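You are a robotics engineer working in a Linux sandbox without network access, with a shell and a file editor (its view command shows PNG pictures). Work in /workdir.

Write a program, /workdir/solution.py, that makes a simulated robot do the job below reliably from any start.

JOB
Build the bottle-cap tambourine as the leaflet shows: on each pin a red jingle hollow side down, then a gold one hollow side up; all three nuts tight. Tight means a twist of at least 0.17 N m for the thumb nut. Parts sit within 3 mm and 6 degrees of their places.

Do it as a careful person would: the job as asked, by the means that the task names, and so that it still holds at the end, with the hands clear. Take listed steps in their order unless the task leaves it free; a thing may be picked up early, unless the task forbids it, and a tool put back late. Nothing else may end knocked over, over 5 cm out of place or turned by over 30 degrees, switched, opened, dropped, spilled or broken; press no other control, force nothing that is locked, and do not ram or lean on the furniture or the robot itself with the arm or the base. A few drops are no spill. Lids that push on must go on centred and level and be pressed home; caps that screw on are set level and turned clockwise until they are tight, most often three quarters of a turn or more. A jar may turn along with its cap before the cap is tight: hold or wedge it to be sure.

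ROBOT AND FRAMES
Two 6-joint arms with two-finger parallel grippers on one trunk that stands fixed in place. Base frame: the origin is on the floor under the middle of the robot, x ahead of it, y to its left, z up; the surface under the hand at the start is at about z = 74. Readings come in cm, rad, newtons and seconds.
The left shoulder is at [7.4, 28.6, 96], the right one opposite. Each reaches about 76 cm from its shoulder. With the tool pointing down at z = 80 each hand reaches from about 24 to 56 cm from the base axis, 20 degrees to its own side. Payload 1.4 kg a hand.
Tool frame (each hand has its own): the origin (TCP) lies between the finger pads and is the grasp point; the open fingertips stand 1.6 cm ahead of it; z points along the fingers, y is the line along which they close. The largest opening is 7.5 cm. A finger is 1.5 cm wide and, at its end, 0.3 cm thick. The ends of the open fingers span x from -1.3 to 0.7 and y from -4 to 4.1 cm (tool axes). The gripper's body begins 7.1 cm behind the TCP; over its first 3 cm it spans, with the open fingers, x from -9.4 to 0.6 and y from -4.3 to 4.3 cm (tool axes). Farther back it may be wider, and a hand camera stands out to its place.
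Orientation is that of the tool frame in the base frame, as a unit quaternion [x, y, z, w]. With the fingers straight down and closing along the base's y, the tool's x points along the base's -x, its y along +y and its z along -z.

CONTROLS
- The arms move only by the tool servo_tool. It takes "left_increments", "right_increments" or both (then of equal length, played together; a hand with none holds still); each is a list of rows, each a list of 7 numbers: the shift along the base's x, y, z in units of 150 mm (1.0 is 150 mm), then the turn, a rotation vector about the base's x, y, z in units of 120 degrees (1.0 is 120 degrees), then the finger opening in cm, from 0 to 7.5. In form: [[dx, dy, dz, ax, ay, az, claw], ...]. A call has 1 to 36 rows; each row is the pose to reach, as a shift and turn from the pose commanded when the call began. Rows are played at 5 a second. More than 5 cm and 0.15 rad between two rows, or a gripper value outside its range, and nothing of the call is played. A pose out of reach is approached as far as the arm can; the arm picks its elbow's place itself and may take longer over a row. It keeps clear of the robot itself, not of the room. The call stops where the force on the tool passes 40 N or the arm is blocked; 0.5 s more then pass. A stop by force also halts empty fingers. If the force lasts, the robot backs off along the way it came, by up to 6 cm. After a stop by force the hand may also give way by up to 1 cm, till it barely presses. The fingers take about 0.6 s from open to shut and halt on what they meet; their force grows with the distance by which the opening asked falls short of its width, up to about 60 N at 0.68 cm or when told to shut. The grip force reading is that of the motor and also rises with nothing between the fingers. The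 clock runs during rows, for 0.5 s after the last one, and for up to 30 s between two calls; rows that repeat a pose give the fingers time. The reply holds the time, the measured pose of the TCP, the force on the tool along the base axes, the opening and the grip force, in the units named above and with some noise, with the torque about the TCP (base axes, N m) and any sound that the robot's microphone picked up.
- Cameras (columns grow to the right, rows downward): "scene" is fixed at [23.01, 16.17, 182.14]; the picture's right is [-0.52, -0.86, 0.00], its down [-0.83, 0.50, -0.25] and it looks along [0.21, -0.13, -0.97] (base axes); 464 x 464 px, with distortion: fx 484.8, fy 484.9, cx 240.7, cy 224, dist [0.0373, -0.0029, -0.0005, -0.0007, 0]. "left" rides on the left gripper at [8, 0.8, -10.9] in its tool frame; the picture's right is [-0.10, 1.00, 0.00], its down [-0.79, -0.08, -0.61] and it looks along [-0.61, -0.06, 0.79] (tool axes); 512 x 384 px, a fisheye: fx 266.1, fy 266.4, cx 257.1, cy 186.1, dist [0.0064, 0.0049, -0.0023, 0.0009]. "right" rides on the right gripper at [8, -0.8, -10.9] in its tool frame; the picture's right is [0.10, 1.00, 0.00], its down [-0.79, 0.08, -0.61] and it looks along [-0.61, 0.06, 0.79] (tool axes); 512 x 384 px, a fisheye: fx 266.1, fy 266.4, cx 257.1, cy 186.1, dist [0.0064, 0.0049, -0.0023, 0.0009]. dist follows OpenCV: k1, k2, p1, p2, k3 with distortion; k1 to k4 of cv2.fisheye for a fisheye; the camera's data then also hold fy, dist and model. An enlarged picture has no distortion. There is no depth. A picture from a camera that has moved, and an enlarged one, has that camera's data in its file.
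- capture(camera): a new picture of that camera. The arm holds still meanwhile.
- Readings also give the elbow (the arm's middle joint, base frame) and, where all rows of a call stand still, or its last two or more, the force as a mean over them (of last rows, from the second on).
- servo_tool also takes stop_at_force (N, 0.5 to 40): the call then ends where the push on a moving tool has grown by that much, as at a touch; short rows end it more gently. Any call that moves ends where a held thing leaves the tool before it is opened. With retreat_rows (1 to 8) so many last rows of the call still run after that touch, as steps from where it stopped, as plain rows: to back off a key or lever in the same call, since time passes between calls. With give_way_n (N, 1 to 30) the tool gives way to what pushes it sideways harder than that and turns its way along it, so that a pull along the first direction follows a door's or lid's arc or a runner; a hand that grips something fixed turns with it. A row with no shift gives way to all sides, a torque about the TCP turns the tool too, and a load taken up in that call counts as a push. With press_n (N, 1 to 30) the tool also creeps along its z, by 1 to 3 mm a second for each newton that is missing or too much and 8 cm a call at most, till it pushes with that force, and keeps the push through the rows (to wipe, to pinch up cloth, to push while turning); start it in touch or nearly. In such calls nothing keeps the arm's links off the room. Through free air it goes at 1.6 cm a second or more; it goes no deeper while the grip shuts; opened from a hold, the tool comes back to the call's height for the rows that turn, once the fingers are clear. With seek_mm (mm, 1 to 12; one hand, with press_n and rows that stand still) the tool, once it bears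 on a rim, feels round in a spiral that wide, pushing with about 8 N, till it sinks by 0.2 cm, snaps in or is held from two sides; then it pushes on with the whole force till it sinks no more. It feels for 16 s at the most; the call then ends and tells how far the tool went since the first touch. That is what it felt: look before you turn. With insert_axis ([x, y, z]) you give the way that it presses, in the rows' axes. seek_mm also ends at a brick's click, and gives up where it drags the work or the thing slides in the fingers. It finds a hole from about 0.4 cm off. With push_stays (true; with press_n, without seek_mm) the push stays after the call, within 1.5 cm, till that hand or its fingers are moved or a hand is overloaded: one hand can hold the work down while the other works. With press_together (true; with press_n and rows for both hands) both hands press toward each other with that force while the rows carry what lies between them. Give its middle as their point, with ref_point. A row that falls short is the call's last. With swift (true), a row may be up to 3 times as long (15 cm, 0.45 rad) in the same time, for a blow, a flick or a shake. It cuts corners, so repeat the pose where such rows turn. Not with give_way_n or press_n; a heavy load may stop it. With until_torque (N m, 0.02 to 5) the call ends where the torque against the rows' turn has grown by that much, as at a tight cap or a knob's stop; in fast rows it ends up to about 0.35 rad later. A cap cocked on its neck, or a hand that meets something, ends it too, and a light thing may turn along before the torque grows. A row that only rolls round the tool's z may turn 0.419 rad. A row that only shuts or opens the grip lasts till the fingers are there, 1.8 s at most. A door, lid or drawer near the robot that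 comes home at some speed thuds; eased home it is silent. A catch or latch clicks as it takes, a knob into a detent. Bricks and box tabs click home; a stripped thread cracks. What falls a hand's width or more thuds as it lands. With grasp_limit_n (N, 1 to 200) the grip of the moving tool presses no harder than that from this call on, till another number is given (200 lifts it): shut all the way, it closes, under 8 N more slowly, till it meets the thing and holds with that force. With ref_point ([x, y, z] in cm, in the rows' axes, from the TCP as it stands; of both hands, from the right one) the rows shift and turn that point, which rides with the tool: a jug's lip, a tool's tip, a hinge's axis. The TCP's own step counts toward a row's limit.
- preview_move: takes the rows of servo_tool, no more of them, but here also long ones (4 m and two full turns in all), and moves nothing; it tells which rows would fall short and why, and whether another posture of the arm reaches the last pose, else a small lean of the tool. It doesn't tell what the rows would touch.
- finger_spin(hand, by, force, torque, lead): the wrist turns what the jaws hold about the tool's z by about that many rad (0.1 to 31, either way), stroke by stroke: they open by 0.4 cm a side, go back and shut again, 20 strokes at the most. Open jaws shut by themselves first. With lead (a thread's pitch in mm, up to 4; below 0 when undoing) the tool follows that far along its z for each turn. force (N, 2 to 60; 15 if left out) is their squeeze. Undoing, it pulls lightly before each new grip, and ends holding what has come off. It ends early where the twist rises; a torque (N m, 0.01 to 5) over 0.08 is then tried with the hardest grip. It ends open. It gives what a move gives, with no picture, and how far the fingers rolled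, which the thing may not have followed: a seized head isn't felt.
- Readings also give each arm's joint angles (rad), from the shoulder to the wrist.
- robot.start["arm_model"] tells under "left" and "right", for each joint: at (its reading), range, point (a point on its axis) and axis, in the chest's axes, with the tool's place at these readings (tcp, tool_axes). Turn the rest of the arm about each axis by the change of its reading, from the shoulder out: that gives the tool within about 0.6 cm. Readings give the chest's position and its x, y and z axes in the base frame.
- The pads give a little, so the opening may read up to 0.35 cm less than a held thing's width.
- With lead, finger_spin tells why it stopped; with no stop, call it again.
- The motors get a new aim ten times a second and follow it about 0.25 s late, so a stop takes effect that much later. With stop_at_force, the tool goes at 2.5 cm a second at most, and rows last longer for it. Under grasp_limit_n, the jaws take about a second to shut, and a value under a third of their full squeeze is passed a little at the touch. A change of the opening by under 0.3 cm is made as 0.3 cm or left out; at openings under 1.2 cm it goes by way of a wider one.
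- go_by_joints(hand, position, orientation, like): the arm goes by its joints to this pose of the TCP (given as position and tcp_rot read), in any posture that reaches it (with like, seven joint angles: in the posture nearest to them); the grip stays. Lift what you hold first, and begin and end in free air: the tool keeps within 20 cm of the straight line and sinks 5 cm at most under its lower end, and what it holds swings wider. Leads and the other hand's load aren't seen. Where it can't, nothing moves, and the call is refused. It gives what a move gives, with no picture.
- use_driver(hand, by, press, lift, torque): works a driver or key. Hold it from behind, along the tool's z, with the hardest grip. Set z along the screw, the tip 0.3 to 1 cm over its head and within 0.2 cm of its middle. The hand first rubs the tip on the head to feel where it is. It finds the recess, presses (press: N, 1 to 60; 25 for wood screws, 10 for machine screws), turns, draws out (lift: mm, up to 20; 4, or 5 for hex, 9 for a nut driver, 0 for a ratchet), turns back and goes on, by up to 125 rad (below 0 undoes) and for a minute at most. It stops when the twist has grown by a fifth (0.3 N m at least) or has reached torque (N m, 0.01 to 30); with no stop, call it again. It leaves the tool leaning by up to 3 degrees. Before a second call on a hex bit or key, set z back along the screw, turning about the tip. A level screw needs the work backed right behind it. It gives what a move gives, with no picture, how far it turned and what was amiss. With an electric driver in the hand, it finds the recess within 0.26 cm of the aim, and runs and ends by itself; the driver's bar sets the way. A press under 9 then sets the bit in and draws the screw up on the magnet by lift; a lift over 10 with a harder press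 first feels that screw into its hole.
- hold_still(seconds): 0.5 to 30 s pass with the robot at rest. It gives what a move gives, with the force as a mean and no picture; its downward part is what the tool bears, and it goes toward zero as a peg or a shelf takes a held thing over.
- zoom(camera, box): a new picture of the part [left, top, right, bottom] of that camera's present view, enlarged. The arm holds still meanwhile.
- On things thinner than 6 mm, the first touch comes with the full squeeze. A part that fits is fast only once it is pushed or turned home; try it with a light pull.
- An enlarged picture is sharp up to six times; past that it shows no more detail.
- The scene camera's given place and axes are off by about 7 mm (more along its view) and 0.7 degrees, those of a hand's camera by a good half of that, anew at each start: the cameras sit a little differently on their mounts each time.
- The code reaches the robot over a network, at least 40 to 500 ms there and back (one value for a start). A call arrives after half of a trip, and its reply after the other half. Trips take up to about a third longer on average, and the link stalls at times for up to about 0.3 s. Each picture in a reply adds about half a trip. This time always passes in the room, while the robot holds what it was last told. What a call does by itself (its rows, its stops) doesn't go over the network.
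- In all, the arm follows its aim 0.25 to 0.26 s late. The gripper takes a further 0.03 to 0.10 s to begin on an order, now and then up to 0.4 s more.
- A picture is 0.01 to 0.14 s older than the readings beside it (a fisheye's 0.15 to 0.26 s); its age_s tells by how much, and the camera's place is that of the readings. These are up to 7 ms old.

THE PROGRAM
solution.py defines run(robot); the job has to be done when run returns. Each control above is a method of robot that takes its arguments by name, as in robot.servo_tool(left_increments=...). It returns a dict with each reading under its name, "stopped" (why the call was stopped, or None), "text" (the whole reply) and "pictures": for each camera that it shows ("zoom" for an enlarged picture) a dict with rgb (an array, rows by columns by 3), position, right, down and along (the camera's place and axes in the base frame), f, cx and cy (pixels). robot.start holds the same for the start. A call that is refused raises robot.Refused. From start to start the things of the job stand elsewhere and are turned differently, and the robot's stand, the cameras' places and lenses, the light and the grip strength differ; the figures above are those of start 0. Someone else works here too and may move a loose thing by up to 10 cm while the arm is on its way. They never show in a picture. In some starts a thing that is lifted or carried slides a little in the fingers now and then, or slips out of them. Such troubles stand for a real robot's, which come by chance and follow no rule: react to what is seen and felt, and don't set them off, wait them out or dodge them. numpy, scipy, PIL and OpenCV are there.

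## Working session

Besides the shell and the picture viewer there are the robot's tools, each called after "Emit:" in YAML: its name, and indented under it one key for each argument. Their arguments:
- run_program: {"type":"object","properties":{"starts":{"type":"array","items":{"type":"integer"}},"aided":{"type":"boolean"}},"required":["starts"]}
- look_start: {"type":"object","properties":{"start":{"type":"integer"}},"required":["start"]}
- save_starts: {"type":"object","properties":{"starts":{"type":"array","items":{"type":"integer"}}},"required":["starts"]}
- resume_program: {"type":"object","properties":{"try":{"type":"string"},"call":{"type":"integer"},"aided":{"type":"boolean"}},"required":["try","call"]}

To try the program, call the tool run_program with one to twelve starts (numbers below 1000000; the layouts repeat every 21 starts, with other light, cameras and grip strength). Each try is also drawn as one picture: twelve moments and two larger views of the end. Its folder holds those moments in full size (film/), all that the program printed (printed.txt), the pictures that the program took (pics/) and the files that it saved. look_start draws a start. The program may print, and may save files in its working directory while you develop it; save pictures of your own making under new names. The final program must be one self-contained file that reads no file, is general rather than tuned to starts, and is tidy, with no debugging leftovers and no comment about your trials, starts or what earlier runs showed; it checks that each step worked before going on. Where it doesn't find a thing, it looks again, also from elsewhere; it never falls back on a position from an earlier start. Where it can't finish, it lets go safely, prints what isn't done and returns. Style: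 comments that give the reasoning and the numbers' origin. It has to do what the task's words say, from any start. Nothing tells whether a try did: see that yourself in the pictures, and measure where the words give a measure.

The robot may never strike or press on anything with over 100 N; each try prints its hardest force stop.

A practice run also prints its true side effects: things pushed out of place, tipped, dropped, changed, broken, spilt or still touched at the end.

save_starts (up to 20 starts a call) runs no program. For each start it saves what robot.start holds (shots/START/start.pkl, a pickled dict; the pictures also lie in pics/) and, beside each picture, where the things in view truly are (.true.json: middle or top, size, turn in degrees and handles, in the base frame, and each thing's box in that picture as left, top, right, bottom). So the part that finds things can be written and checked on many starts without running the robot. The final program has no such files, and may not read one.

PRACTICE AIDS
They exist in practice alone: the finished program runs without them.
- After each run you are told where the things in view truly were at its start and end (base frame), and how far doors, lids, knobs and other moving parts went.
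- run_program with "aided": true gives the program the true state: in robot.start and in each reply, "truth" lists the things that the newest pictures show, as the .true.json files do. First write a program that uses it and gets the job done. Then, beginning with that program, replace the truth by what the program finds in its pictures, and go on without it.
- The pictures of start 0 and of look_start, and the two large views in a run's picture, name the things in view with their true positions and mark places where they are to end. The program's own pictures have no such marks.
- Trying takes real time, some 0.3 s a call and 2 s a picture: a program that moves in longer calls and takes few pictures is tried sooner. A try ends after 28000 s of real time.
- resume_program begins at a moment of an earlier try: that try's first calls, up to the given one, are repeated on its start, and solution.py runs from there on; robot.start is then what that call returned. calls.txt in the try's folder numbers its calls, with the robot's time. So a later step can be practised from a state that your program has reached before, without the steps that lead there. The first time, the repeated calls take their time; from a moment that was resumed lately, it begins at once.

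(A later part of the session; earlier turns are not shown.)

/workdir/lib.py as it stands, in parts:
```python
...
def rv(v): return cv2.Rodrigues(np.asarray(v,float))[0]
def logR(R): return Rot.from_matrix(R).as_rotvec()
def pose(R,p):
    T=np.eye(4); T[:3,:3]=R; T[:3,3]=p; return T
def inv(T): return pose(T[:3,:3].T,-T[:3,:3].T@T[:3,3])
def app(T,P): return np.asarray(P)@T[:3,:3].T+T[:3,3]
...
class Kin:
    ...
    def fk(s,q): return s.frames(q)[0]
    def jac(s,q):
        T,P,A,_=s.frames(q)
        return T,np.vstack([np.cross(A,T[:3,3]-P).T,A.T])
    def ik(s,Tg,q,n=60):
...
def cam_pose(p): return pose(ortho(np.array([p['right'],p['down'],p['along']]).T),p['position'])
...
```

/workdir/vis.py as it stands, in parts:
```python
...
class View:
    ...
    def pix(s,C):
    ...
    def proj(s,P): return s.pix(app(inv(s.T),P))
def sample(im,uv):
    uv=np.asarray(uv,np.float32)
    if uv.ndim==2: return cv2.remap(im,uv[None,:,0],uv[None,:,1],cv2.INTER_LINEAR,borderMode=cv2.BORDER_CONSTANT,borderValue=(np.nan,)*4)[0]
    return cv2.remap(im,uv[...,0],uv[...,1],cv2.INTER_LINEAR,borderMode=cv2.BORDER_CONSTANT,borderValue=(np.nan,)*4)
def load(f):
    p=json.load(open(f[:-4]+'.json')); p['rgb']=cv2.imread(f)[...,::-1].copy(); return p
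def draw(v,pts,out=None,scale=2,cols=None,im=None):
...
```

```bash
cd /workdir; cat > hoopfit.py <<'EOF'
from vis import *
from scipy import ndimage as ndi
D=dict(ro=10.0,ri=6.5,th=0.9,rp=8.2,hp=2.7,hb=4.4)
def balance(v):
    rgb=v.rgb; s=rgb.sum(2)+1e-3
    small=rgb[::4,::4].reshape(-1,3); ss=small.sum(1)+1e-3
    a=(small[:,0]-small[:,2])/ss; b=(small[:,1]*2-small[:,0]-small[:,2])/ss
    ok=(ss>200)&(ss<700)&(np.abs(a)<0.12)&(np.abs(b)<0.1)
    ma=np.percentile(a[ok],30); mb=np.median(b[ok])
    for _ in range(5):
        w=ok&(np.abs(a-ma)<0.02)&(np.abs(b-mb)<0.03); ma,mb=a[w].mean(),b[w].mean()
    g=small[w].mean(0)
    v.n=rgb/g; v.grey=g
    n=v.n; v.L=n.mean(2); v.Y=n[...,0]-n[...,2]; v.S=v.Y/(n.sum(2)+0.3)
def ring_edges(c,ro,ri,th,n=120):
    a=np.arange(n)*2*np.pi/n; u=np.c_[np.cos(a),np.sin(a),0*a]; t=np.c_[-u[:,1],u[:,0],0*a]
    out=[]
    for r,sg in ((ro,1),(ri,-1)):
        P=u*r; face=((c-P)*u).sum(1)*sg/np.linalg.norm(c-P,axis=1)
        sil=P-np.outer(face>0,[0,0,th])
        out.append((sil,t,u*sg,0,'ro' if sg>0 else 'ri',face>0))
        k=face>0.2
        out.append((P[k],t[k],u[k]*sg,1,'ro' if sg>0 else 'ri',0*face[k]>0))
    return out
def search(v,im,uv,nrm,L,sig=0.8,ridge=None):
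    s=np.arange(-L-3,L+3.01,0.5); tg=np.c_[-nrm[:,1],nrm[:,0]]
    pr=sum(sample(im,uv[:,None]+s[None,:,None]*nrm[:,None]+k*tg[:,None]) for k in (-1.5,0,1.5))/3
    if ridge is None: g=-ndi.gaussian_filter1d(pr,sig*2,axis=1,order=1)*2
    else: g=-ndi.gaussian_filter1d(pr,ridge*2,axis=1,order=2)*(ridge*2)**2
    g=np.nan_to_num(g); sc=g*np.exp(-0.5*(s/L)**2)
    sc[:,1:-1]*=(g[:,1:-1]>=g[:,:-2])&(g[:,1:-1]>=g[:,2:]); sc[:,:6]=0; sc[:,-6:]=0
    i=np.clip(sc.argmax(1),1,len(s)-2); k=np.arange(len(i))
    a,b,c=g[k,i-1],g[k,i],g[k,i+1]
    return s[i]+0.25*np.clip((a-c)/np.minimum(a-2*b+c,-1e-9),-2,2),np.where(sc[k,i]>0,b,0)
def frame(v,M,P,t,o):
    C=app(M,P); uv=v.pix(C)
    J=np.stack([(v.pix(C+e*1e-3)-uv)*1e3 for e in np.eye(3)],-1)
    tg=np.einsum('nij,nj->ni',J,t@M[:3,:3].T); n=np.c_[tg[:,1],-tg[:,0]]; n/=np.linalg.norm(n,axis=1)[:,None]+1e-9
    sg=np.sign((np.einsum('nij,nj->ni',J,o@M[:3,:3].T)*n).sum(1)); n*=sg[:,None]
    g=np.einsum('ni,nij->nj',n,J)@M[:3,:3]
    return uv,n,g
def pin_points(c,ks,h,rp):
    P=np.array([[rp*np.cos(k*np.pi/4),rp*np.sin(k*np.pi/4),z] for k in ks for z in np.linspace(.3,h-.3,8)])
    t=np.tile([0,0,1.],(len(P),1)); o=np.cross(t,c-P); o/=np.linalg.norm(o,axis=1)[:,None]
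    return P,t,o
PINS=[1,2,4,5,7]; BOLTS=[0,3,6]
def measure(v,M,L,pins=True,D=D):
    c=inv(M)[:3,3]; rows=[]
    for P,t,o,ch,name,bot in ring_edges(c,D['ro'],D['ri'],D['th']):
        if not len(P) or (ch==1 and L>4): continue
        uv,n,g=frame(v,M,P,t,o)
        d,st=search(v,(v.S if L>4 else v.Y) if ch==0 else v.L,uv,n,L,sig=max(0.8,L/10))
        thr=(0.012 if L<=4 else 0.004) if ch==0 else 0.03
        w=np.clip(st/thr/2-0.5,0,1)*(np.nan_to_num(sample(v.S,uv+n*(d-2.5)[:,None]))>0.05)
        if ch==0: w*=np.nan_to_num(sample(v.L,uv+n*(d+3)[:,None]))>0.25
        ex=np.zeros((len(P),4)); u=P*[1,1,0]; u/=np.linalg.norm(u,axis=1)[:,None]
        ex[:,0 if name=='ro' else 1]=(g*u).sum(1); ex[:,2]=-g[:,2]*bot
        rows.append((np.c_[g,np.cross(P,g)],d,w,uv+n*d[:,None],ex))
    if pins:
        P,t,o=pin_points(c,PINS,D['hp'],D['rp']); uv,n,g=frame(v,M,P,t,o)
        d,st=search(v,v.S,uv,n,L,ridge=max(1,0.13*np.median(np.linalg.norm(g,axis=1))))
        ex=np.zeros((len(P),4)); ex[:,3]=(g*P*[1,1,0]).sum(1)/D['rp']
        rows.append((np.c_[g,np.cross(P,g)],d,np.clip(st/0.03-0.5,0,1),uv+n*d[:,None],ex))
    return [np.concatenate(x) for x in zip(*rows)]
def solve(A,d,w,L,prior):
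    x=np.zeros(A.shape[1])
    for sc in (L,L*.7,L*.5,L*.35,max(L*.25,.8),max(L*.25,.8)):
        r=d-A@x; ww=w*np.clip(1-(r/sc)**2,0,1)**2
        x=np.linalg.solve(A.T@(A*ww[:,None])+prior,A.T@(ww*d))
    return x,ww,d-A@x
def refine(v,M,Ls,pins):
    for L in Ls:
        A,d,w,uv,ex=measure(v,M,L,pins)
        x,ww,r=solve(A,d,w,L,np.diag([1,1,1,100,100,100.])*L*L*0.05)
        M=M@pose(rv(x[3:]),x[:3])
    return M,ww,r,uv
def yaw_search(v,M):
    c=inv(M)[:3,3]; ang=np.radians(np.arange(0,360,1.0))
    P=np.array([[[D['rp']*np.cos(a),D['rp']*np.sin(a),z] for z in np.linspace(.3,2.4,6)] for a in ang])
    S=ndi.gaussian_filter(v.S,1)-ndi.gaussian_filter(v.S,5)
    e=np.clip(np.median(np.nan_to_num(sample(S,v.pix(app(M,P)))),1),0,0.08)
    sc=sum(np.roll(e,-45*k) for k in PINS)-0.5*sum(np.roll(e,-45*k) for k in BOLTS)
    return M@pose(rv([0,0,ang[sc.argmax()]]),[0,0,0])
def coarse(v,c0,R=6):
    g=np.arange(-18,18.01,0.25); X,Y=np.meshgrid(g+c0[0],g+c0[1]); P=np.stack([X,Y,0*X+74.9],-1)
    uv=v.proj(P); S=sample(v.S,uv); L=sample(v.L,uv)
    m=np.nan_to_num(np.clip((S-0.05)/0.03,-1,1)*(L>0.4))
    k=np.arange(-11.5,11.51,0.25); r=np.hypot(*np.meshgrid(k,k))
    t=((r>6.5)&(r<10))*1.0-((r>5)&(r<6.5))-((r>10)&(r<11.5))
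    sc=cv2.matchTemplate(m.astype(np.float32),t.astype(np.float32),cv2.TM_CCORR)
    j,i=np.unravel_index(sc.argmax(),sc.shape)
    return np.array([X[j+46,i+46],Y[j+46,i+46],74.9])
def find(v,c0,yaw=None):
    balance(v)
    c=coarse(v,c0); M=inv(v.T)@pose(rv([0,0,yaw or 0]),c)
    M,*_=refine(v,M,(24,16,12,8,5,3),False)
    if yaw is None: M=yaw_search(v,M)
    else:
        M=refine(v,M,(20,12),True)[0]
    return refine(v,M,(6,4,3,2.5,2),True)
if __name__=='__main__':
    import sys
    np.set_printoptions(precision=3,suppress=True,linewidth=200)
    for st in (7,8,17):
        d=pickle.load(open(f'runs/005_start{st}/log.pkl','rb'))
        hoop=[t for t in d['start']['truth'] if t['name']=='pinned hoop'][0]; c=np.array(hoop['centre'])
        res=[]; ims=[]; H=np.zeros((4,4)); b=np.zeros(4)
        for e in d['log']:
            if e['kind']!='pic' or e['cam']=='scene': continue
            v=View(e['pic']); M,ww,r,uv=find(v,c)
            W=v.T@M; yaw=np.degrees(np.arctan2(W[1,0],W[0,0]))
            rms=np.sqrt((ww*r*r).sum()/ww.sum())
            print(st,e['h'],e['tag'],W[:3,3]-[c[0],c[1],74.9],np.degrees(W[:2,2]),round(yaw-hoop['yaw'],2),int(ww.sum()),round(rms,2))
            A,dd,w,_,ex=measure(v,M,2); x,ww2,r2=solve(A,dd,w,2,np.eye(6)*1e-3)
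            exr=ex-A@np.linalg.solve(A.T@(A*ww2[:,None]),A.T@(ex*ww2[:,None])); H+=exr.T@(exr*ww2[:,None]); b+=exr.T@(ww2*r2)
            res.append(dict(h=e['h'],tag=e['tag'],Tc=v.T,M=M,q=e['q'],T=e['T'],n=ww.sum(),rms=rms,cmd=e['cmd']))
            ims.append(draw(v,[uv[ww>0.3]],scale=1))
        print('dims',np.linalg.solve(H[1:,1:],b[1:]))
        pickle.dump(dict(res=res,hoop=hoop,start={k:v for k,v in d['start'].items() if k!='pictures'}),open(f'tmp/fit{st}.pkl','wb'))
        cv2.imwrite(f'tmp/fit{st}.png',np.vstack([np.hstack([cv2.resize(i,(380,380),interpolation=cv2.INTER_AREA) for i in ims[k:k+20:5]]) for k in (0,40)]))
EOF
time python3 hoopfit.py > tmp/out.txt; grep -n dims tmp/out.txt; head -79 tmp/out.txt
```

```text
79:dims [ 0.049 -0.032  0.061]
158:dims [ 0.055 -0.02   0.068]
237:dims [ 0.04  -0.04   0.059]
7 right big [0.321 2.381 0.766] [-3.311 -3.099] -43.28 170 0.23
7 right big [0.482 2.246 0.901] [-3.281 -4.05 ] -43.35 139 0.18
7 right big [0.584 1.43  1.473] [-4.062 -2.534] 90.8 141 0.2
7 right big [1.106 1.684 0.632] [-2.392 -1.833] -178.76 133 0.25
7 right big [0.361 1.968 1.25 ] [-3.615 -2.696] -43.8 135 0.18
7 right big [0.518 1.383 0.859] [-4.111 -2.05 ] -44.51 114 0.25
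7 right big [0.286 2.114 0.671] [-3.094 -4.505] 91.16 127 0.24
7 right big [1.111 1.493 1.268] [-3.943 -2.881] -43.74 201 0.16
7 right big [0.36  2.299 0.868] [-3.244 -4.338] -43.48 137 0.22
7 right big [0.761 1.514 1.297] [-3.893 -3.093] -43.78 198 0.15
7 right big [0.819 1.494 1.1  ] [-3.881 -2.959] 92.65 141 0.19
7 right big [0.939 1.256 0.971] [-4.017 -2.725] -43.86 177 0.17
7 right big [0.868 1.818 0.496] [-4.173 -4.226] -42.94 156 0.23
7 right big [0.987 1.39  0.73 ] [-4.378 -3.497] -43.47 140 0.24
7 right big [0.68  1.796 1.132] [-4.423 -1.98 ] -43.99 131 0.23
7 right big [0.853 0.974 1.026] [-4.122 -2.352] -178.88 178 0.17
7 right big [1.006 1.717 0.793] [-3.708 -2.797] -43.59 189 0.18
7 right big [0.492 1.903 1.171] [-3.502 -3.137] -42.15 113 0.21
7 right big [0.871 1.402 0.83 ] [-4.161 -2.819] -43.25 161 0.21
7 right big [0.721 1.676 0.968] [-3.936 -3.012] -43.17 194 0.16
7 right big [0.929 2.053 1.202] [-3.685 -3.141] -43.36 193 0.17
7 right big [0.352 2.331 0.765] [-3.265 -3.127] -178.89 142 0.19
7 right big [0.563 1.828 0.499] [-2.359 -3.984] -43.84 123 0.21
7 right big [0.845 2.035 1.395] [-3.601 -2.976] 91.3 143 0.19
7 right big [0.473 1.49  0.41 ] [-2.976 -2.292] 46.33 123 0.18
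7 right big [0.122 2.374 0.898] [-2.613 -3.299] -43.65 173 0.15
7 right small [0.66  1.565 0.853] [-4.759 -3.547] 91.13 109 0.22
7 right small [0.653 1.479 0.787] [-4.553 -3.706] 91.29 108 0.26
7 right small [0.728 1.491 0.655] [-4.493 -3.994] 92.02 120 0.24
7 right small [0.581 1.677 0.827] [-4.087 -3.953] 91.12 117 0.2
7 right small [0.491 1.762 0.879] [-4.717 -3.62 ] 91.22 107 0.21
7 right small [0.468 1.81  0.852] [-4.758 -3.445] 91.45 109 0.21
7 right small [0.471 1.847 0.766] [-4.729 -3.59 ] 91.5 121 0.25
7 right small [0.646 1.641 0.787] [-4.747 -3.713] 91.37 114 0.25
7 right small [0.657 1.572 0.875] [-4.759 -3.482] 91.22 110 0.21
7 right small [0.644 1.55  0.868] [-4.697 -3.389] 91.2 111 0.21
7 right small [0.661 1.564 0.9  ] [-4.739 -3.393] 91.17 112 0.21
7 right small [0.678 1.626 0.859] [-4.743 -3.599] 91.24 109 0.25
7 right small [0.665 1.61  0.815] [-4.734 -3.543] 91.27 111 0.22
7 left big [ 0.257 -0.478  0.897] [-1.335  0.927] -179.09 163 0.25
7 left big [ 0.079 -0.282  0.612] [-1.328  2.109] -43.34 145 0.24
7 left big [-0.063 -0.482  1.151] [-1.961  1.195] -43.49 187 0.17
7 left big [-0.051 -0.492  1.095] [-2.863  1.575] -43.63 157 0.22
7 left big [ 0.01  -0.342  0.847] [-1.874  1.172] -43.21 185 0.16
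7 left big [ 0.337 -0.443  1.023] [-1.742  1.247] -42.38 197 0.24
7 left big [ 0.165 -0.517  0.841] [-1.995  0.702] -178.16 154 0.21
7 left big [-0.666 -0.894  1.056] [-1.511  1.718] -43.32 177 0.15
7 left big [-0.289 -0.536  0.992] [-1.834  1.196] -43.14 194 0.17
7 left big [-0.07  -0.662  1.291] [-1.711  1.53 ] -43.05 194 0.19
7 left big [ 0.092 -0.52   0.668] [-2.874  1.677] -43.06 142 0.23
7 left big [-0.    -0.692  1.128] [-1.972  1.779] -42.7 168 0.22
7 left big [ 0.08  -0.527  0.659] [-1.954  1.24 ] 92.42 128 0.24
7 left big [-0.001 -0.847  0.672] [-2.834  1.561] -43.41 137 0.23
7 left big [ 0.233 -0.806  1.27 ] [-1.512  1.168] -42.93 158 0.23
7 left big [ 0.111 -0.793  0.523] [-2.853  2.014] -43.33 144 0.23
7 left big [-0.207 -1.035  1.296] [-1.882  2.137] -42.73 189 0.22
7 left big [ 0.099 -1.016  1.291] [-1.733  1.992] -42.92 193 0.2
7 left big [-0.34  -1.087  0.809] [-1.536  1.752] -43.43 143 0.24
7 left big [ 0.093 -1.221  1.134] [-1.412  0.505] 47.4 132 0.24
7 left big [-0.097 -0.932  0.68 ] [-3.053  1.28 ] 91.84 135 0.2
7 left big [ 0.108 -0.808  0.87 ] [-2.329  0.75 ] -43.1 120 0.2
7 left big [ 0.13  -1.157  1.151] [-2.172  1.814] 91.93 190 0.21
7 left big [ 0.249 -0.87   0.875] [-1.979  0.205] 91.43 132 0.25
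7 left big [ 0.331 -0.736  0.67 ] [-3.026  0.494] 91.54 143 0.24
7 left big [ 0.252 -1.076  0.627] [-3.377  0.005] -43.73 156 0.22
7 left small [-0.187 -1.019  0.79 ] [-2.549  2.212] 91.63 110 0.21
7 left small [-0.13  -0.867  0.702] [-2.814  2.052] -43.4 119 0.26
7 left small [-0.102 -0.704  0.856] [-1.954  1.178] -43.3 187 0.16
7 left small [-0.091 -0.878  0.731] [-2.882  2.005] -43.26 125 0.25
7 left small [-0.221 -0.978  0.811] [-2.68   1.993] 91.75 110 0.23
7 left small [-0.006 -0.819  0.881] [-1.776  1.665] 92.23 130 0.24
7 left small [ 0.06  -0.752  0.895] [-1.806  1.628] 92.28 127 0.25
7 left small [-0.122 -0.935  0.84 ] [-1.762  1.609] 92.05 130 0.24
7 left small [-0.266 -0.96   0.652] [-2.701  1.964] -43.38 125 0.26
7 left small [-0.221 -1.003  0.692] [-2.896  1.935] -43.43 133 0.26
7 left small [-0.257 -0.924  0.932] [-2.023  1.146] -43.47 178 0.17
7 left small [-0.24  -0.945  0.887] [-2.006  1.189] -43.52 178 0.17
7 left small [-0.258 -0.968  0.766] [-1.912  1.844] -43.48 164 0.19
dims [ 0.049 -0.032  0.061]
real	0m22.790s
user	0m22.209s
sys	0m0.544s
```

```bash
cd /workdir; cat > tmp/t1.py <<'EOF'
import sys; sys.path.insert(0,'/workdir')
from hoopfit import *
np.set_printoptions(precision=3,suppress=True,linewidth=200)
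D.update(ri=6.6,rp=8.3,th=0.9)
p=load('runs/002_start0/pics/006_zoom.png'); v=View(p)
M,ww,r,uv=find(v,[52.3,3.3]); W=v.T@M; print(W, ww.sum(), np.degrees(np.arctan2(W[1,0],W[0,0])))
pts=[v.pix(app(M,np.array([[D['rp']*np.cos(k*np.pi/4),D['rp']*np.sin(k*np.pi/4),z] for z in (0,(2.7 if k in PINS else 4.4))]))) for k in range(8)]
a=draw(v,[uv[ww>.3],np.array(pts)],scale=2)
log=[e for e in pickle.load(open('runs/004_start0/log.pkl','rb')) if e['kind']=='pic']
v=View(log[12]['pic']); v=View(log[10]['pic'])
M,ww,r,uv=find(v,[52.3,3.3]); W=v.T@M; print(W, ww.sum(), np.degrees(np.arctan2(W[1,0],W[0,0])))
pts=[v.pix(app(M,np.array([[D['rp']*np.cos(k*np.pi/4),D['rp']*np.sin(k*np.pi/4),z] for z in (0,(2.7 if k in PINS else 4.4))]))) for k in range(8)]
b=draw(v,[uv[ww>.3],np.array(pts)],scale=2)
cv2.imwrite('tmp/a.png',np.hstack([a[:850],b[:850]]))
EOF
python3 tmp/t1.py
```

```text
[[ 0.545  0.838 -0.002 52.551]
 [-0.838  0.545 -0.008  3.534]
 [-0.006  0.007  1.    74.494]
 [ 0.     0.     0.     1.   ]] 291.7978950850885 -56.966845448307495
[[ 0.512  0.859 -0.027 52.373]
 [-0.859  0.511 -0.034  3.828]
 [-0.015  0.04   0.999 76.212]
 [ 0.     0.     0.     1.   ]] 260.25861252487 -59.2109865530129
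```

View /workdir/tmp/a.png

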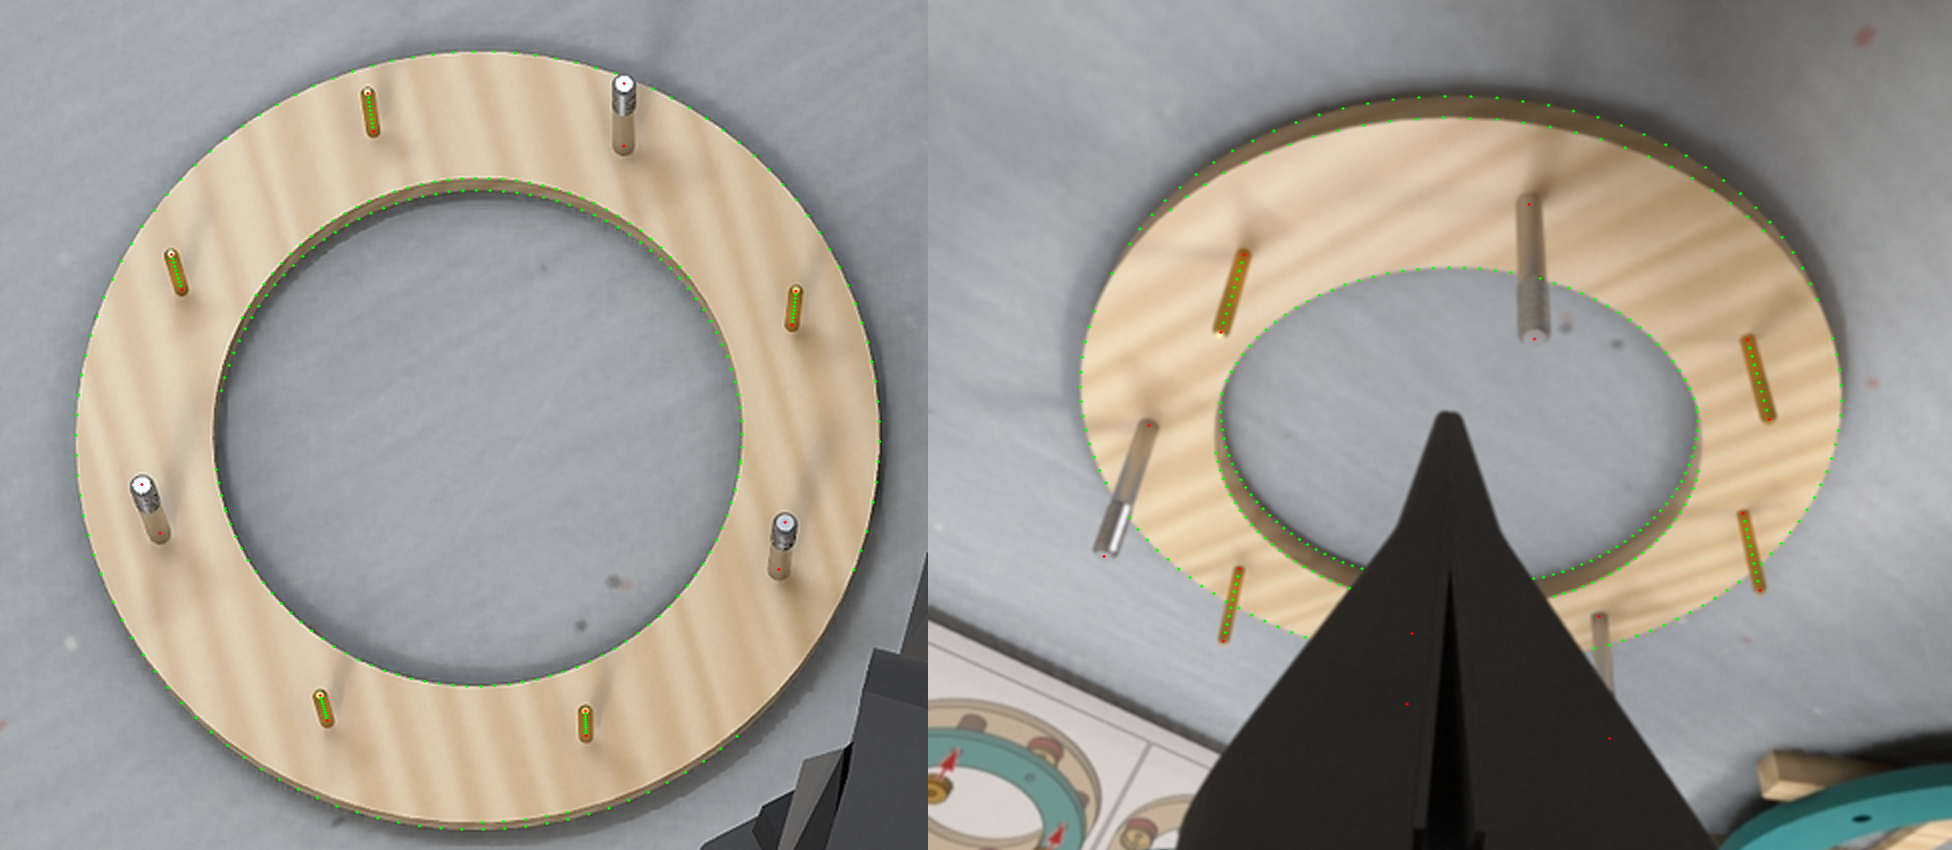

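```bash
cd /workdir; sed -i "s/D=dict(ro=10.0,ri=6.5,th=0.9,rp=8.2,hp=2.7,hb=4.4)/D=dict(ro=10.0,ri=6.6,th=0.9,rp=8.3,hp=2.7,hb=4.4)/; s/M,ww,r,uv=find(v,c)$/M,ww,r,uv=find(v,c,np.radians(hoop['yaw']-45))/; s/round(yaw-hoop\['yaw'\],2)/round((yaw-hoop['yaw']+45+180)%360-180,2)/" hoopfit.py; python3 hoopfit.py > tmp/out.txt; grep -n dims tmp/out.txt; sed -n '80,157p' tmp/out.txt
```

```text
79:dims [-0.016 -0.03  -0.003]
158:dims [-0.012 -0.019  0.004]
237:dims [-0.025 -0.046 -0.004]
8 right big [-0.61   1.523  0.678] [-0.485 -1.273] 4.26 259 0.17
8 right big [-0.693  0.969  0.695] [-0.8   -0.605] 3.97 267 0.16
8 right big [-0.209  1.068  0.725] [-0.8    0.078] 3.74 315 0.17
8 right big [-0.328  0.982  0.6  ] [-0.277 -1.101] 4.05 225 0.16
8 right big [-0.038 -0.134  0.387] [-1.421 -0.033] 3.73 229 0.16
8 right big [-0.347  0.562  0.71 ] [-1.4   -0.125] 3.73 279 0.16
8 right big [0.187 0.283 0.669] [-1.678  0.404] 3.65 217 0.14
8 right big [-0.46   0.402  0.501] [-0.794 -0.519] 4.03 273 0.17
8 right big [-0.622  0.608  0.605] [-1.788  0.256] 3.67 284 0.15
8 right big [-0.091  0.914  0.849] [-1.603  0.028] 3.53 321 0.15
8 right big [-0.314  0.758  0.618] [-0.988 -0.334] 3.85 268 0.17
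8 right big [-0.321  0.819  0.603] [-0.795 -0.667] 3.86 241 0.16
8 right big [0.306 0.125 0.655] [-2.068  0.146] 3.28 276 0.15
8 right big [0.372 0.727 0.677] [-1.441 -0.26 ] 3.69 258 0.17
8 right big [-0.059  1.075  0.838] [-1.304 -0.705] 4.07 300 0.15
8 right big [0.523 0.488 0.631] [-1.455 -0.526] 3.65 215 0.16
8 right big [-0.456  0.443  0.66 ] [-0.399 -0.679] 3.95 217 0.17
8 right big [-0.113  0.415  0.653] [-1.324 -0.696] 3.83 250 0.17
8 right big [-0.422  0.967  0.76 ] [-1.897 -0.483] 3.85 267 0.16
8 right big [-0.229  0.288  0.462] [-1.176 -0.438] 4.01 261 0.18
8 right big [0.445 0.362 0.488] [-2.344 -0.562] 3.72 218 0.14
8 right big [0.265 0.376 0.61 ] [-1.638 -0.633] 3.78 287 0.16
8 right big [-0.026  1.017  0.655] [-1.074 -0.823] 4.1 270 0.17
8 right big [0.167 0.045 0.202] [-2.5   -0.865] 4.02 311 0.17
8 right big [-0.012  0.768  0.542] [-1.045 -0.756] 4.09 223 0.16
8 right big [-0.279  1.465  0.732] [-0.974 -1.116] 4.33 249 0.17
8 right small [0.039 0.429 0.516] [-1.294 -0.549] 3.72 263 0.16
8 right small [0.171 0.269 0.5  ] [-1.315 -0.466] 3.71 260 0.15
8 right small [0.162 0.212 0.489] [-1.3   -0.462] 3.83 263 0.15
8 right small [-0.037  0.504  0.62 ] [-1.345 -0.7  ] 4.04 259 0.16
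8 right small [-0.172  0.587  0.602] [-1.295 -0.766] 3.98 250 0.17
8 right small [-0.08   0.541  0.578] [-1.317 -0.587] 4.01 259 0.16
8 right small [0.003 0.538 0.542] [-1.316 -0.527] 3.98 262 0.15
8 right small [0.152 0.473 0.611] [-1.356 -0.698] 3.82 262 0.16
8 right small [0.161 0.445 0.667] [-1.337 -0.788] 3.74 252 0.16
8 right small [0.121 0.411 0.687] [-1.293 -0.713] 3.78 253 0.17
8 right small [0.104 0.387 0.683] [-1.239 -0.652] 3.77 252 0.17
8 right small [0.182 0.451 0.673] [-1.316 -0.748] 3.74 256 0.15
8 right small [0.129 0.418 0.638] [-1.277 -0.727] 3.81 257 0.15
8 left big [ 0.114 -0.216 -0.296] [-0.873 -0.844] -1.8 266 0.15
8 left big [-0.055  0.06  -0.416] [-0.568 -0.727] -1.29 260 0.14
8 left big [ 0.013 -0.316 -0.112] [-0.84  -0.535] -1.59 253 0.16
8 left big [-0.133  0.052 -0.389] [-0.661 -0.829] -1.3 256 0.15
8 left big [-0.011 -0.611 -0.092] [-0.924 -0.221] -1.39 245 0.16
8 left big [ 0.006 -0.045 -0.55 ] [-0.86  -0.785] -1.3 320 0.15
8 left big [-0.31   0.017 -0.542] [-0.632 -0.962] -1.71 274 0.15
8 left big [-0.176 -0.193 -0.385] [-0.753 -0.743] -1.74 253 0.15
8 left big [-0.033 -0.005 -0.469] [-0.825 -0.753] -1.41 287 0.16
8 left big [-0.324 -0.222 -0.406] [-0.679 -0.809] -1.78 236 0.17
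8 left big [-0.023 -0.423  0.025] [-0.7   -0.338] -1.63 257 0.15
8 left big [ 0.004 -0.444 -0.155] [-0.948 -0.279] -1.21 256 0.16
8 left big [ 0.168 -0.161 -0.224] [-1.311 -0.351] -1.37 221 0.11
8 left big [-0.067 -0.311 -0.209] [-0.953 -0.46 ] -1.5 246 0.15
8 left big [-0.183 -0.049 -0.422] [-0.743 -0.826] -1.73 271 0.15
8 left big [-0.128 -0.604 -0.188] [-0.877 -0.331] -1.58 251 0.15
8 left big [-0.021 -0.485 -0.108] [-0.935 -0.283] -1.41 224 0.15
8 left big [ 0.162 -0.705 -0.022] [-1.271 -0.231] -1.35 277 0.15
8 left big [ 0.332 -0.445 -0.092] [-1.269 -0.348] -0.83 267 0.14
8 left big [-0.132 -0.359 -0.214] [-0.681 -0.437] -1.55 230 0.17
8 left big [ 0.251 -0.12  -0.353] [-1.261 -0.889] -0.88 205 0.11
8 left big [-0.114 -0.584 -0.305] [-0.799 -0.571] -1.74 277 0.15
8 left big [ 0.327 -0.654  0.01 ] [-1.264 -0.331] -1.49 271 0.16
8 left big [-0.175 -0.4   -0.472] [-0.998 -0.758] -1.73 223 0.13
8 left big [ 0.286 -0.502 -0.022] [-1.255 -0.52 ] -1.44 268 0.13
8 left big [-0.095 -0.477 -0.446] [-1.007 -0.838] -1.69 236 0.12
8 left small [-0.133 -0.608 -0.198] [-1.002 -0.357] -1.71 243 0.15
8 left small [-0.035 -0.453 -0.242] [-0.925 -0.42 ] -1.43 246 0.15
8 left small [ 0.019 -0.312 -0.293] [-0.867 -0.481] -1.27 243 0.13
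8 left small [-0.068 -0.497 -0.263] [-0.956 -0.445] -1.41 245 0.16
8 left small [-0.131 -0.598 -0.203] [-0.981 -0.411] -1.57 244 0.15
8 left small [-0.022 -0.356 -0.241] [-0.934 -0.389] -1.32 246 0.15
8 left small [ 0.001 -0.368 -0.248] [-0.961 -0.441] -1.31 240 0.15
8 left small [-0.154 -0.563 -0.213] [-0.953 -0.434] -1.55 244 0.16
8 left small [-0.13  -0.565 -0.239] [-0.939 -0.426] -1.49 250 0.15
8 left small [-0.129 -0.579 -0.212] [-0.944 -0.44 ] -1.48 248 0.15
8 left small [-0.098 -0.581 -0.184] [-0.954 -0.411] -1.51 243 0.15
8 left small [-0.097 -0.593 -0.232] [-0.933 -0.412] -1.53 245 0.15
8 left small [-0.111 -0.582 -0.255] [-0.941 -0.462] -1.61 245 0.16
```

```bash
cd /workdir; cat > tmp/t2.py <<'EOF'
import sys; sys.path.insert(0,'/workdir')
from vis import *
from scipy.optimize import least_squares
import matplotlib
EOF
python3 tmp/t2.py; cat > tmp/t2.py <<'EOF'
import sys; sys.path.insert(0,'/workdir')
from vis import *
from scipy.optimize import least_squares
np.set_printoptions(precision=2,suppress=True,linewidth=220)
def nominalX(s,h):
    p=json.load(open(f'shots/7/pics/000_{h}.json')); st=pickle.load(open('shots/7/start.pkl','rb'))
    return inv(Kin(st,h).T0)@cam_pose(p)
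def err(A,B): return np.r_[A[:3,3]-B[:3,3],logR(A[:3,:3]@B[:3,:3].T)]
for st in (7,8,17):
  d=pickle.load(open(f'tmp/fit{st}.pkl','rb')); hp=d['hoop']
  Hw=pose(rv([0,0,np.radians(hp['yaw']-45)]),[*hp['centre'][:2],74.9])
  for h in ('right','left'):
    K=Kin(d['start'],h); X=nominalX(None,h)
    rs=[r for r in d['res'] if r['h']==h and r['n']>190]
    for r in rs:
        r['qq'],_=K.ik(r['Tc']@inv(X),r['q']); r['true']=Hw@inv(r['M'])@inv(X)
    def model(x,r):
        return K.fk(r['qq']+x[:6])@X@pose(rv(x[9:12]),x[6:9])@inv(X)
    def f(x):
        G=pose(rv([0,0,x[14]]),[x[12],x[13],0]); G=Hw@G@inv(Hw)
        return np.r_[np.concatenate([err(G@r['true'],model(x,r))*[1,1,1,20,20,20] for r in rs]),x[:6]*1,x[6:9]*.2,x[9:12]*15,x[12:14]*3,x[14]*20]
    s=least_squares(f,np.zeros(15)); x=s.x
    e=f(x)[:len(rs)*6].reshape(-1,6)/[1,1,1,20,20,20]
    print(st,h,len(rs),'off deg',np.degrees(x[:6]),'cam',x[6:9],np.degrees(x[9:12]),'rms',e[:,:3].std(0),np.degrees(e[:,3:].std(0)))
    dq=np.array([np.linalg.solve(K.jac(r['qq'])[1],ee) for r,ee in zip(rs,e)])
    print('   joint rms deg',np.degrees(dq.std(0)))
    if st==8 and h=='right' or st==17 and h=='left':
        prev=rs[0]['qq']
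        for r,a in zip(rs,dq):
            print(r['tag'],np.degrees(a),np.degrees(r['qq']-prev).round(1),r['qq']); prev=r['qq']
EOF
python3 tmp/t2.py
```

```text
7 right 38 off deg [-1.34  2.69 -2.52  4.    0.24  0.72] cam [ 0.25  0.27 -0.29] [ 0.39 -0.12 -0.13] rms [0.14 0.14 0.11] [0.18 0.17 0.17]
   joint rms deg [0.22 0.23 0.5  0.38 0.16 0.17]
7 left 39 off deg [-0.8   1.46 -0.96  1.51 -0.55 -1.77] cam [ 0.31  0.12 -0.02] [ 0.03 -0.17 -0.17] rms [0.1  0.12 0.11] [0.16 0.2  0.19]
   joint rms deg [0.2  0.29 0.58 0.42 0.18 0.16]
8 right 39 off deg [-0.65  0.49  0.03  0.87  0.    3.98] cam [0.2  0.12 0.3 ] [-0.08 -0.   -0.02] rms [0.1  0.1  0.07] [0.13 0.16 0.16]
   joint rms deg [0.16 0.17 0.33 0.27 0.15 0.14]
big [-0.01 -0.26  0.5  -0.33  0.25  0.29] [0. 0. 0. 0. 0. 0.] [0.9  0.81 0.97 1.36 1.56 1.21]
big [ 0.16  0.01  0.07 -0.01 -0.07  0.22] [ -2.9 -10.7  30.1 -23.3   6.5 -19.5] [0.84 0.62 1.49 0.95 1.67 0.87]
big [-0.02 -0.08  0.29 -0.16  0.01  0.02] [ 13.    0.3 -15.1   5.3  10.2   1.8] [1.07 0.63 1.23 1.05 1.85 0.91]
big [ 0.17 -0.05  0.12 -0.27  0.38  0.26] [ -9.2  18.5 -18.2  12.4 -15.4 -16.9] [0.91 0.95 0.91 1.26 1.58 0.61]
big [ 0.16  0.31 -0.84  0.57 -0.19  0.09] [ -9.9   0.9 -12.5  -0.2   3.9 -11.8] [0.74 0.97 0.7  1.26 1.65 0.41]
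big [-0.22  0.19 -0.1   0.11 -0.2  -0.25] [  6.  -10.8  33.7 -24.7   3.5   3.9] [0.84 0.78 1.28 0.83 1.71 0.47]
big [-0.18  0.21 -0.37  0.24 -0.21 -0.04] [  4.7   1.  -13.6   3.9   3.1  -0.1] [0.92 0.8  1.05 0.9  1.76 0.47]
big [-0.07 -0.26  0.32 -0.27  0.14  0.01] [ -9.3   9.9 -10.9  18.   -8.7  -7.3] [0.76 0.97 0.86 1.21 1.61 0.34]
big [-0.29  0.17 -0.33  0.31 -0.28 -0.2 ] [  3.1 -26.7  54.9 -43.2   4.8  -0.7] [0.82 0.5  1.82 0.46 1.7  0.33]
big [-0.16  0.01  0.17 -0.09 -0.13 -0.24] [  9.1   0.2 -10.9  10.4   1.4   2.8] [0.97 0.51 1.63 0.64 1.72 0.38]
big [ 0.1  -0.07  0.06 -0.12  0.23  0.05] [ -5.4   5.5 -10.3  13.4  -4.3  -4.2] [0.88 0.6  1.45 0.87 1.65 0.31]
big [ 0.15 -0.17  0.17 -0.13  0.23  0.06] [-1.3  5.2 -5.   5.4 -2.2 -4.9] [0.86 0.69 1.36 0.97 1.61 0.22]
big [ 0.16  0.12 -0.11  0.12 -0.22 -0.11] [ -2.4  -0.3   1.7 -17.4   0.5  -5.6] [0.81 0.69 1.39 0.66 1.62 0.12]
big [-0.07 -0.36  0.63 -0.34 -0.02 -0.17] [  6.6   7.5 -28.1  27.1   0.5   5. ] [0.93 0.82 0.9  1.14 1.62 0.21]
big [-0.2   0.13  0.06  0.03  0.11 -0.01] [  0.4  -2.6  21.  -14.5  -0.1  -1.2] [0.94 0.77 1.26 0.88 1.62 0.19]
big [ 0.16  0.25 -0.49  0.39  0.19 -0.04] [ -0.9  14.6 -26.5   7.8  -0.4  -4.3] [0.92 1.03 0.8  1.02 1.61 0.11]
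big [ 0.08  0.03  0.06 -0.58  0.1   0.08] [-7.1 -5.1 10.  12.4 -1.9 -9.5] [ 0.8   0.94  0.97  1.24  1.58 -0.05]
big [ 0.13  0.12 -0.15  0.12  0.1   0.03] [ -1.9  -7.3  12.6 -14.7  -1.1  -2.8] [ 0.76  0.81  1.19  0.98  1.56 -0.1 ]
big [-0.23  0.14 -0.36  0.46  0.1  -0.16] [  2.8 -22.7  37.1 -24.7  -0.7   0.3] [ 0.81  0.41  1.84  0.55  1.55 -0.09]
big [ 0.18 -0.26  0.14 -0.16 -0.03  0.27] [ -7.   16.4 -42.4  39.2  -0.6 -12.9] [ 0.69  0.7   1.1   1.23  1.54 -0.32]
big [-0.13  0.48 -1.07  0.9   0.23 -0.12] [  5.4   5.6   0.5 -24.3  -4.3   2.5] [ 0.78  0.8   1.11  0.81  1.46 -0.28]
big [ 0.19 -0.   -0.01 -0.01 -0.08  0.1 ] [-1.2  0.  -2.3 16.8  1.8 -2.3] [ 0.76  0.8   1.07  1.1   1.49 -0.32]
big [-0.18 -0.08  0.11 -0.13 -0.05 -0.01] [ 7.   1.6 -0.3  3.4  2.9  3.9] [ 0.88  0.83  1.06  1.16  1.54 -0.25]
big [ 0.08  0.21 -0.81  0.51  0.22  0.39] [-23.2   0.6 -11.7   6.9 -16.7 -51.6] [ 0.48  0.84  0.86  1.28  1.25 -1.15]
big [-0.14 -0.07 -0.07  0.01 -0.19  0.  ] [17.5  6.6  6.  -3.7 17.6  5.4] [ 0.78  0.95  0.96  1.22  1.56 -1.06]
big [-0.24  0.1  -0.18  0.14 -0.06  0.13] [  1.6 -14.6  19.7  -3.4  -0.  -24.4] [ 0.81  0.7   1.31  1.16  1.56 -1.48]
small [-0.   -0.08 -0.04  0.04 -0.11 -0.18] [ -0.2  14.7 -20.9  -3.3   0.1  83.8] [ 0.81  0.95  0.94  1.1   1.56 -0.02]
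small [ 0.15 -0.11  0.02 -0.03 -0.07 -0.03] [-0.3  1.6 -3.1  0.2 -0.  -0. ] [ 0.8   0.98  0.89  1.1   1.56 -0.02]
small [ 0.15 -0.14  0.1  -0.08 -0.03  0.09] [-0.8  2.2 -4.2  2.  -0.  -0. ] [ 0.79  1.02  0.81  1.14  1.56 -0.02]
small [-0.13 -0.02  0.11 -0.01 -0.07 -0.  ] [ 0.3 -0.1  2.7 -0.6  0.   0.1] [ 0.8   1.02  0.86  1.13  1.56 -0.02]
small [-0.22  0.15 -0.29  0.23 -0.07 -0.17] [ 0.5 -1.3  4.2 -2.1  0.   0.2] [ 0.8   1.    0.93  1.09  1.56 -0.01]
small [-0.21 -0.04  0.05 -0.04 -0.07 -0.1 ] [ 0.5  0.  -2.3  0.2  0.   0.6] [ 0.81  1.    0.89  1.1   1.56 -0.  ]
small [-0.2  -0.15  0.2  -0.12 -0.05 -0.12] [ 0.7  1.1 -4.2  2.1  0.1  0.6] [0.82 1.02 0.82 1.13 1.56 0.01]
small [ 0.04 -0.05  0.12  0.01 -0.08 -0.05] [-0.2 -0.1  2.6 -0.7  0.  -0. ] [0.82 1.02 0.86 1.12 1.56 0.01]
small [ 0.15  0.05  0.04  0.05 -0.07 -0.03] [-0.2 -0.9  3.6 -1.7 -0.  -0.1] [0.82 1.   0.93 1.09 1.56 0.  ]
small [ 0.14  0.08  0.03 -0.06 -0.05  0.  ] [-0.  -0.5  0.   0.1  0.   0. ] [0.82 0.99 0.93 1.09 1.56 0.01]
small [ 0.13  0.05  0.08 -0.17 -0.09 -0.02] [-0.  -0.  -1.5  2.   0.  -0. ] [0.81 0.99 0.9  1.13 1.56 0.  ]
small [ 0.15 -0.06  0.26 -0.11 -0.06 -0.02] [-0.   0.1 -0.2 -0.3 -0.  -0. ] [0.81 0.99 0.9  1.12 1.56 0.  ]
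small [ 0.15  0.02  0.04 -0.01 -0.02  0.03] [-0.  -0.1  1.7 -1.9  0.   0. ] [0.81 0.99 0.93 1.09 1.56 0.  ]
8 left 39 off deg [-1.04  0.12  0.57 -0.21 -1.11  0.85] cam [ 0.05  0.52 -0.31] [0.07 0.21 0.15] rms [0.06 0.1  0.07] [0.12 0.13 0.17]
   joint rms deg [0.16 0.16 0.26 0.22 0.12 0.12]
17 right 34 off deg [-0.97 -0.73  2.28 -1.37 -1.9   3.49] cam [0.1  0.5  0.12] [-0.2  -0.19 -0.15] rms [0.09 0.09 0.1 ] [0.15 0.11 0.17]
   joint rms deg [0.15 0.19 0.43 0.33 0.12 0.17]
17 left 39 off deg [-1.45  0.9  -0.7   1.63 -2.04 -2.07] cam [ 0.14  0.37 -0.39] [-0.21 -0.13 -0.11] rms [0.08 0.14 0.1 ] [0.19 0.17 0.12]
   joint rms deg [0.2  0.2  0.41 0.31 0.17 0.13]
big [-0.32  0.44 -1.04  0.79 -0.25 -0.04] [0. 0. 0. 0. 0. 0.] [ 0.5   0.88  1.02  1.24  1.57 -1.59]
big [-0.4  -0.05  0.17 -0.03 -0.15 -0.29] [ 2.9 -4.5  4.6 -0.5 -1.4 36.8] [ 0.55  0.8   1.1   1.24  1.54 -0.95]
big [ 0.19  0.04 -0.    0.14  0.07  0.25] [-10.9 -20.4  28.2 -13.5 -12.1  -8.1] [ 0.36  0.44  1.59  1.    1.33 -1.09]
big [-0.25  0.04 -0.29  0.11 -0.36 -0.15] [  8.9  18.  -20.6   8.4  13.1  12.2] [ 0.51  0.75  1.23  1.15  1.56 -0.88]
big [-0.29  0.2  -0.79  0.39 -0.25 -0.15] [  3.3  12.2 -20.3   7.9   0.4   7.4] [ 0.57  0.97  0.88  1.28  1.56 -0.75]
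big [ 0.24 -0.03  0.19  0.01  0.05  0.18] [ -8.6 -24.2  32.1 -20.1 -13.4  -1.1] [ 0.42  0.55  1.44  0.93  1.33 -0.77]
big [-0.22  0.21 -0.79  0.45 -0.27  0.01] [  3.   20.2 -19.9  12.1  13.3  12.3] [ 0.47  0.9   1.09  1.14  1.56 -0.56]
big [-0.07 -0.05  0.24 -0.3  -0.02  0.03] [  4.8 -26.   27.7  -0.9  -0.1   5.2] [ 0.55  0.44  1.58  1.13  1.56 -0.47]
big [ 0.12  0.45 -1.15  0.71 -0.19  0.08] [ -3.7  29.2 -40.4   8.8  -0.1  -3. ] [ 0.49  0.95  0.87  1.28  1.56 -0.52]
big [-0.1  -0.33  0.6  -0.6  -0.07 -0.13] [ 7.6 -8.8  6.9  3.9  0.   7.1] [ 0.62  0.8   0.99  1.35  1.56 -0.39]
big [ 0.1   0.22 -0.5   0.53  0.01 -0.11] [ -4.1  -0.4  18.  -25.7  -2.8   0. ] [ 0.55  0.79  1.31  0.9   1.51 -0.39]
big [ 0.29  0.29 -0.4   0.42  0.11  0.18] [ -6.1 -18.2  29.1 -15.1  -3.1  -3.8] [ 0.44  0.48  1.81  0.64  1.46 -0.46]
big [-0.04  0.21 -0.1  -0.1  -0.01  0.01] [ 6.5 -4.7 -5.9 24.7  5.9  9.7] [ 0.55  0.39  1.71  1.07  1.56 -0.29]
big [ 0.23 -0.18  0.09 -0.25 -0.13  0.04] [ -3.1  13.4 -21.4   5.8   0.2  -0.2] [ 0.5   0.63  1.34  1.17  1.56 -0.29]
big [ 0.16  0.21 -0.74  0.41 -0.24  0.04] [ -4.3  10.4 -11.6   1.    0.1  -0.1] [ 0.42  0.81  1.13  1.19  1.57 -0.3 ]
big [-0.13  0.11  0.03  0.13  0.09 -0.09] [  7.7 -15.7  29.1 -32.2  -2.3   8.4] [ 0.56  0.54  1.64  0.63  1.53 -0.15]
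big [ 0.23  0.02 -0.2   0.25 -0.1   0.18] [ -9.5   3.4 -21.9  27.   -0.5  -7.5] [ 0.39  0.6   1.26  1.1   1.52 -0.28]
big [-0.04  0.3  -0.05  0.05 -0.02 -0.08] [ 10.1 -15.8  36.3 -30.1   1.1  12.8] [ 0.57  0.32  1.89  0.57  1.54 -0.06]
big [ 0.22  0.36 -1.06  0.54 -0.22  0.15] [ -5.6  34.6 -60.5  45.9   1.3  -1. ] [ 0.47  0.92  0.84  1.37  1.56 -0.08]
big [-0.02 -0.04  0.24 -0.06 -0.23  0.  ] [  0.4 -21.6  34.2 -25.    1.1   8.1] [0.48 0.54 1.43 0.94 1.58 0.07]
big [-0.05 -0.55  0.76 -0.68  0.06  0.08] [  2.6  11.6 -20.9  21.2  -0.4   4.8] [0.52 0.75 1.07 1.31 1.57 0.15]
big [-0.07  0.38  0.28 -0.37 -0.06 -0.11] [  4.9 -41.8  60.2 -41.5   5.6   4.4] [0.61 0.02 2.12 0.58 1.67 0.23]
big [-0.01  0.    0.23 -0.31  0.37  0.05] [  0.5  19.7 -23.9  22.4  -2.5  11.7] [0.62 0.36 1.7  0.97 1.63 0.43]
big [-0.28  0.34 -0.34  0.48 -0.16 -0.37] [  9.4   5.5  -0.2 -15.3   6.7   8.5] [0.78 0.46 1.7  0.71 1.74 0.58]
big [ 0.33  0.2  -0.31  0.2   0.04  0.13] [ -8.6   3.1 -13.4  13.7   6.   19.6] [0.63 0.51 1.46 0.95 1.85 0.92]
big [ 0.45  0.33 -0.32 -0.18  0.38  0.31] [ -4.1  -0.7   6.9   6.9 -15.2  16.9] [0.56 0.5  1.59 1.07 1.58 1.21]
small [-0.11 -0.   -0.1   0.17  0.11  0.08] [  0.3   9.3  -6.5 -11.6  -0.1 -68.9] [0.56 0.66 1.47 0.86 1.58 0.01]
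small [ 0.13 -0.   -0.13  0.12  0.13  0.05] [-0.3  1.4 -2.5  0.  -0.1 -0.5] [0.56 0.69 1.43 0.86 1.58 0.  ]
small [ 0.24  0.03 -0.24  0.18  0.12  0.06] [-0.2  1.4 -2.5  1.1 -0.1 -0.5] [ 0.55  0.71  1.39  0.88  1.58 -0.01]
small [ 0.06  0.08 -0.19  0.18  0.1   0.  ] [ 0.2 -0.   0.8 -0.   0.   0.1] [ 0.56  0.71  1.4   0.88  1.58 -0.01]
small [-0.15  0.17 -0.22  0.21  0.1  -0.09] [ 0.2 -0.2  2.7 -1.2 -0.   0.1] [ 0.56  0.71  1.45  0.86  1.58 -0.  ]
small [ 0.2   0.16 -0.18  0.17  0.1   0.04] [-0.3 -0.8  1.3 -0.5  0.  -0.1] [ 0.56  0.69  1.47  0.85  1.58 -0.01]
small [ 0.2   0.19 -0.27  0.27  0.12  0.02] [-0.8 -1.   1.4 -0.6 -0.1 -0.7] [ 0.54  0.68  1.49  0.84  1.58 -0.02]
small [-0.11  0.18 -0.28  0.26  0.09 -0.04] [ 0.3 -0.   0.1 -0.   0.   0.1] [ 0.55  0.68  1.5   0.84  1.58 -0.02]
small [-0.14  0.06 -0.12  0.11  0.09 -0.09] [ 0.8  0.  -1.1  0.1  0.   0.6] [ 0.56  0.68  1.48  0.84  1.58 -0.01]
small [-0.13  0.09 -0.13  0.13  0.11 -0.06] [ 0.  -0.  -1.   1.6 -0.   0. ] [ 0.56  0.68  1.46  0.87  1.58 -0.01]
small [-0.14  0.13 -0.01 -0.01  0.08 -0.06] [ 0.  -0.1 -1.   1.5  0.   0.1] [ 0.56  0.68  1.44  0.9   1.58 -0.01]
small [-0.15  0.01 -0.03  0.1   0.1  -0.09] [ 0.   0.1 -0.1 -0.4 -0.   0. ] [ 0.56  0.68  1.44  0.89  1.58 -0.  ]
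small [-0.12  0.04 -0.15  0.18  0.1  -0.06] [-0.  -0.   0.4 -1.7  0.  -0. ] [ 0.56  0.68  1.45  0.86  1.58 -0.01]Traceback (most recent call last):
  File "/workdir/tmp/t2.py", line 4, in <module>
    import matplotlib
ModuleNotFoundError: No module named 'matplotlib'
```

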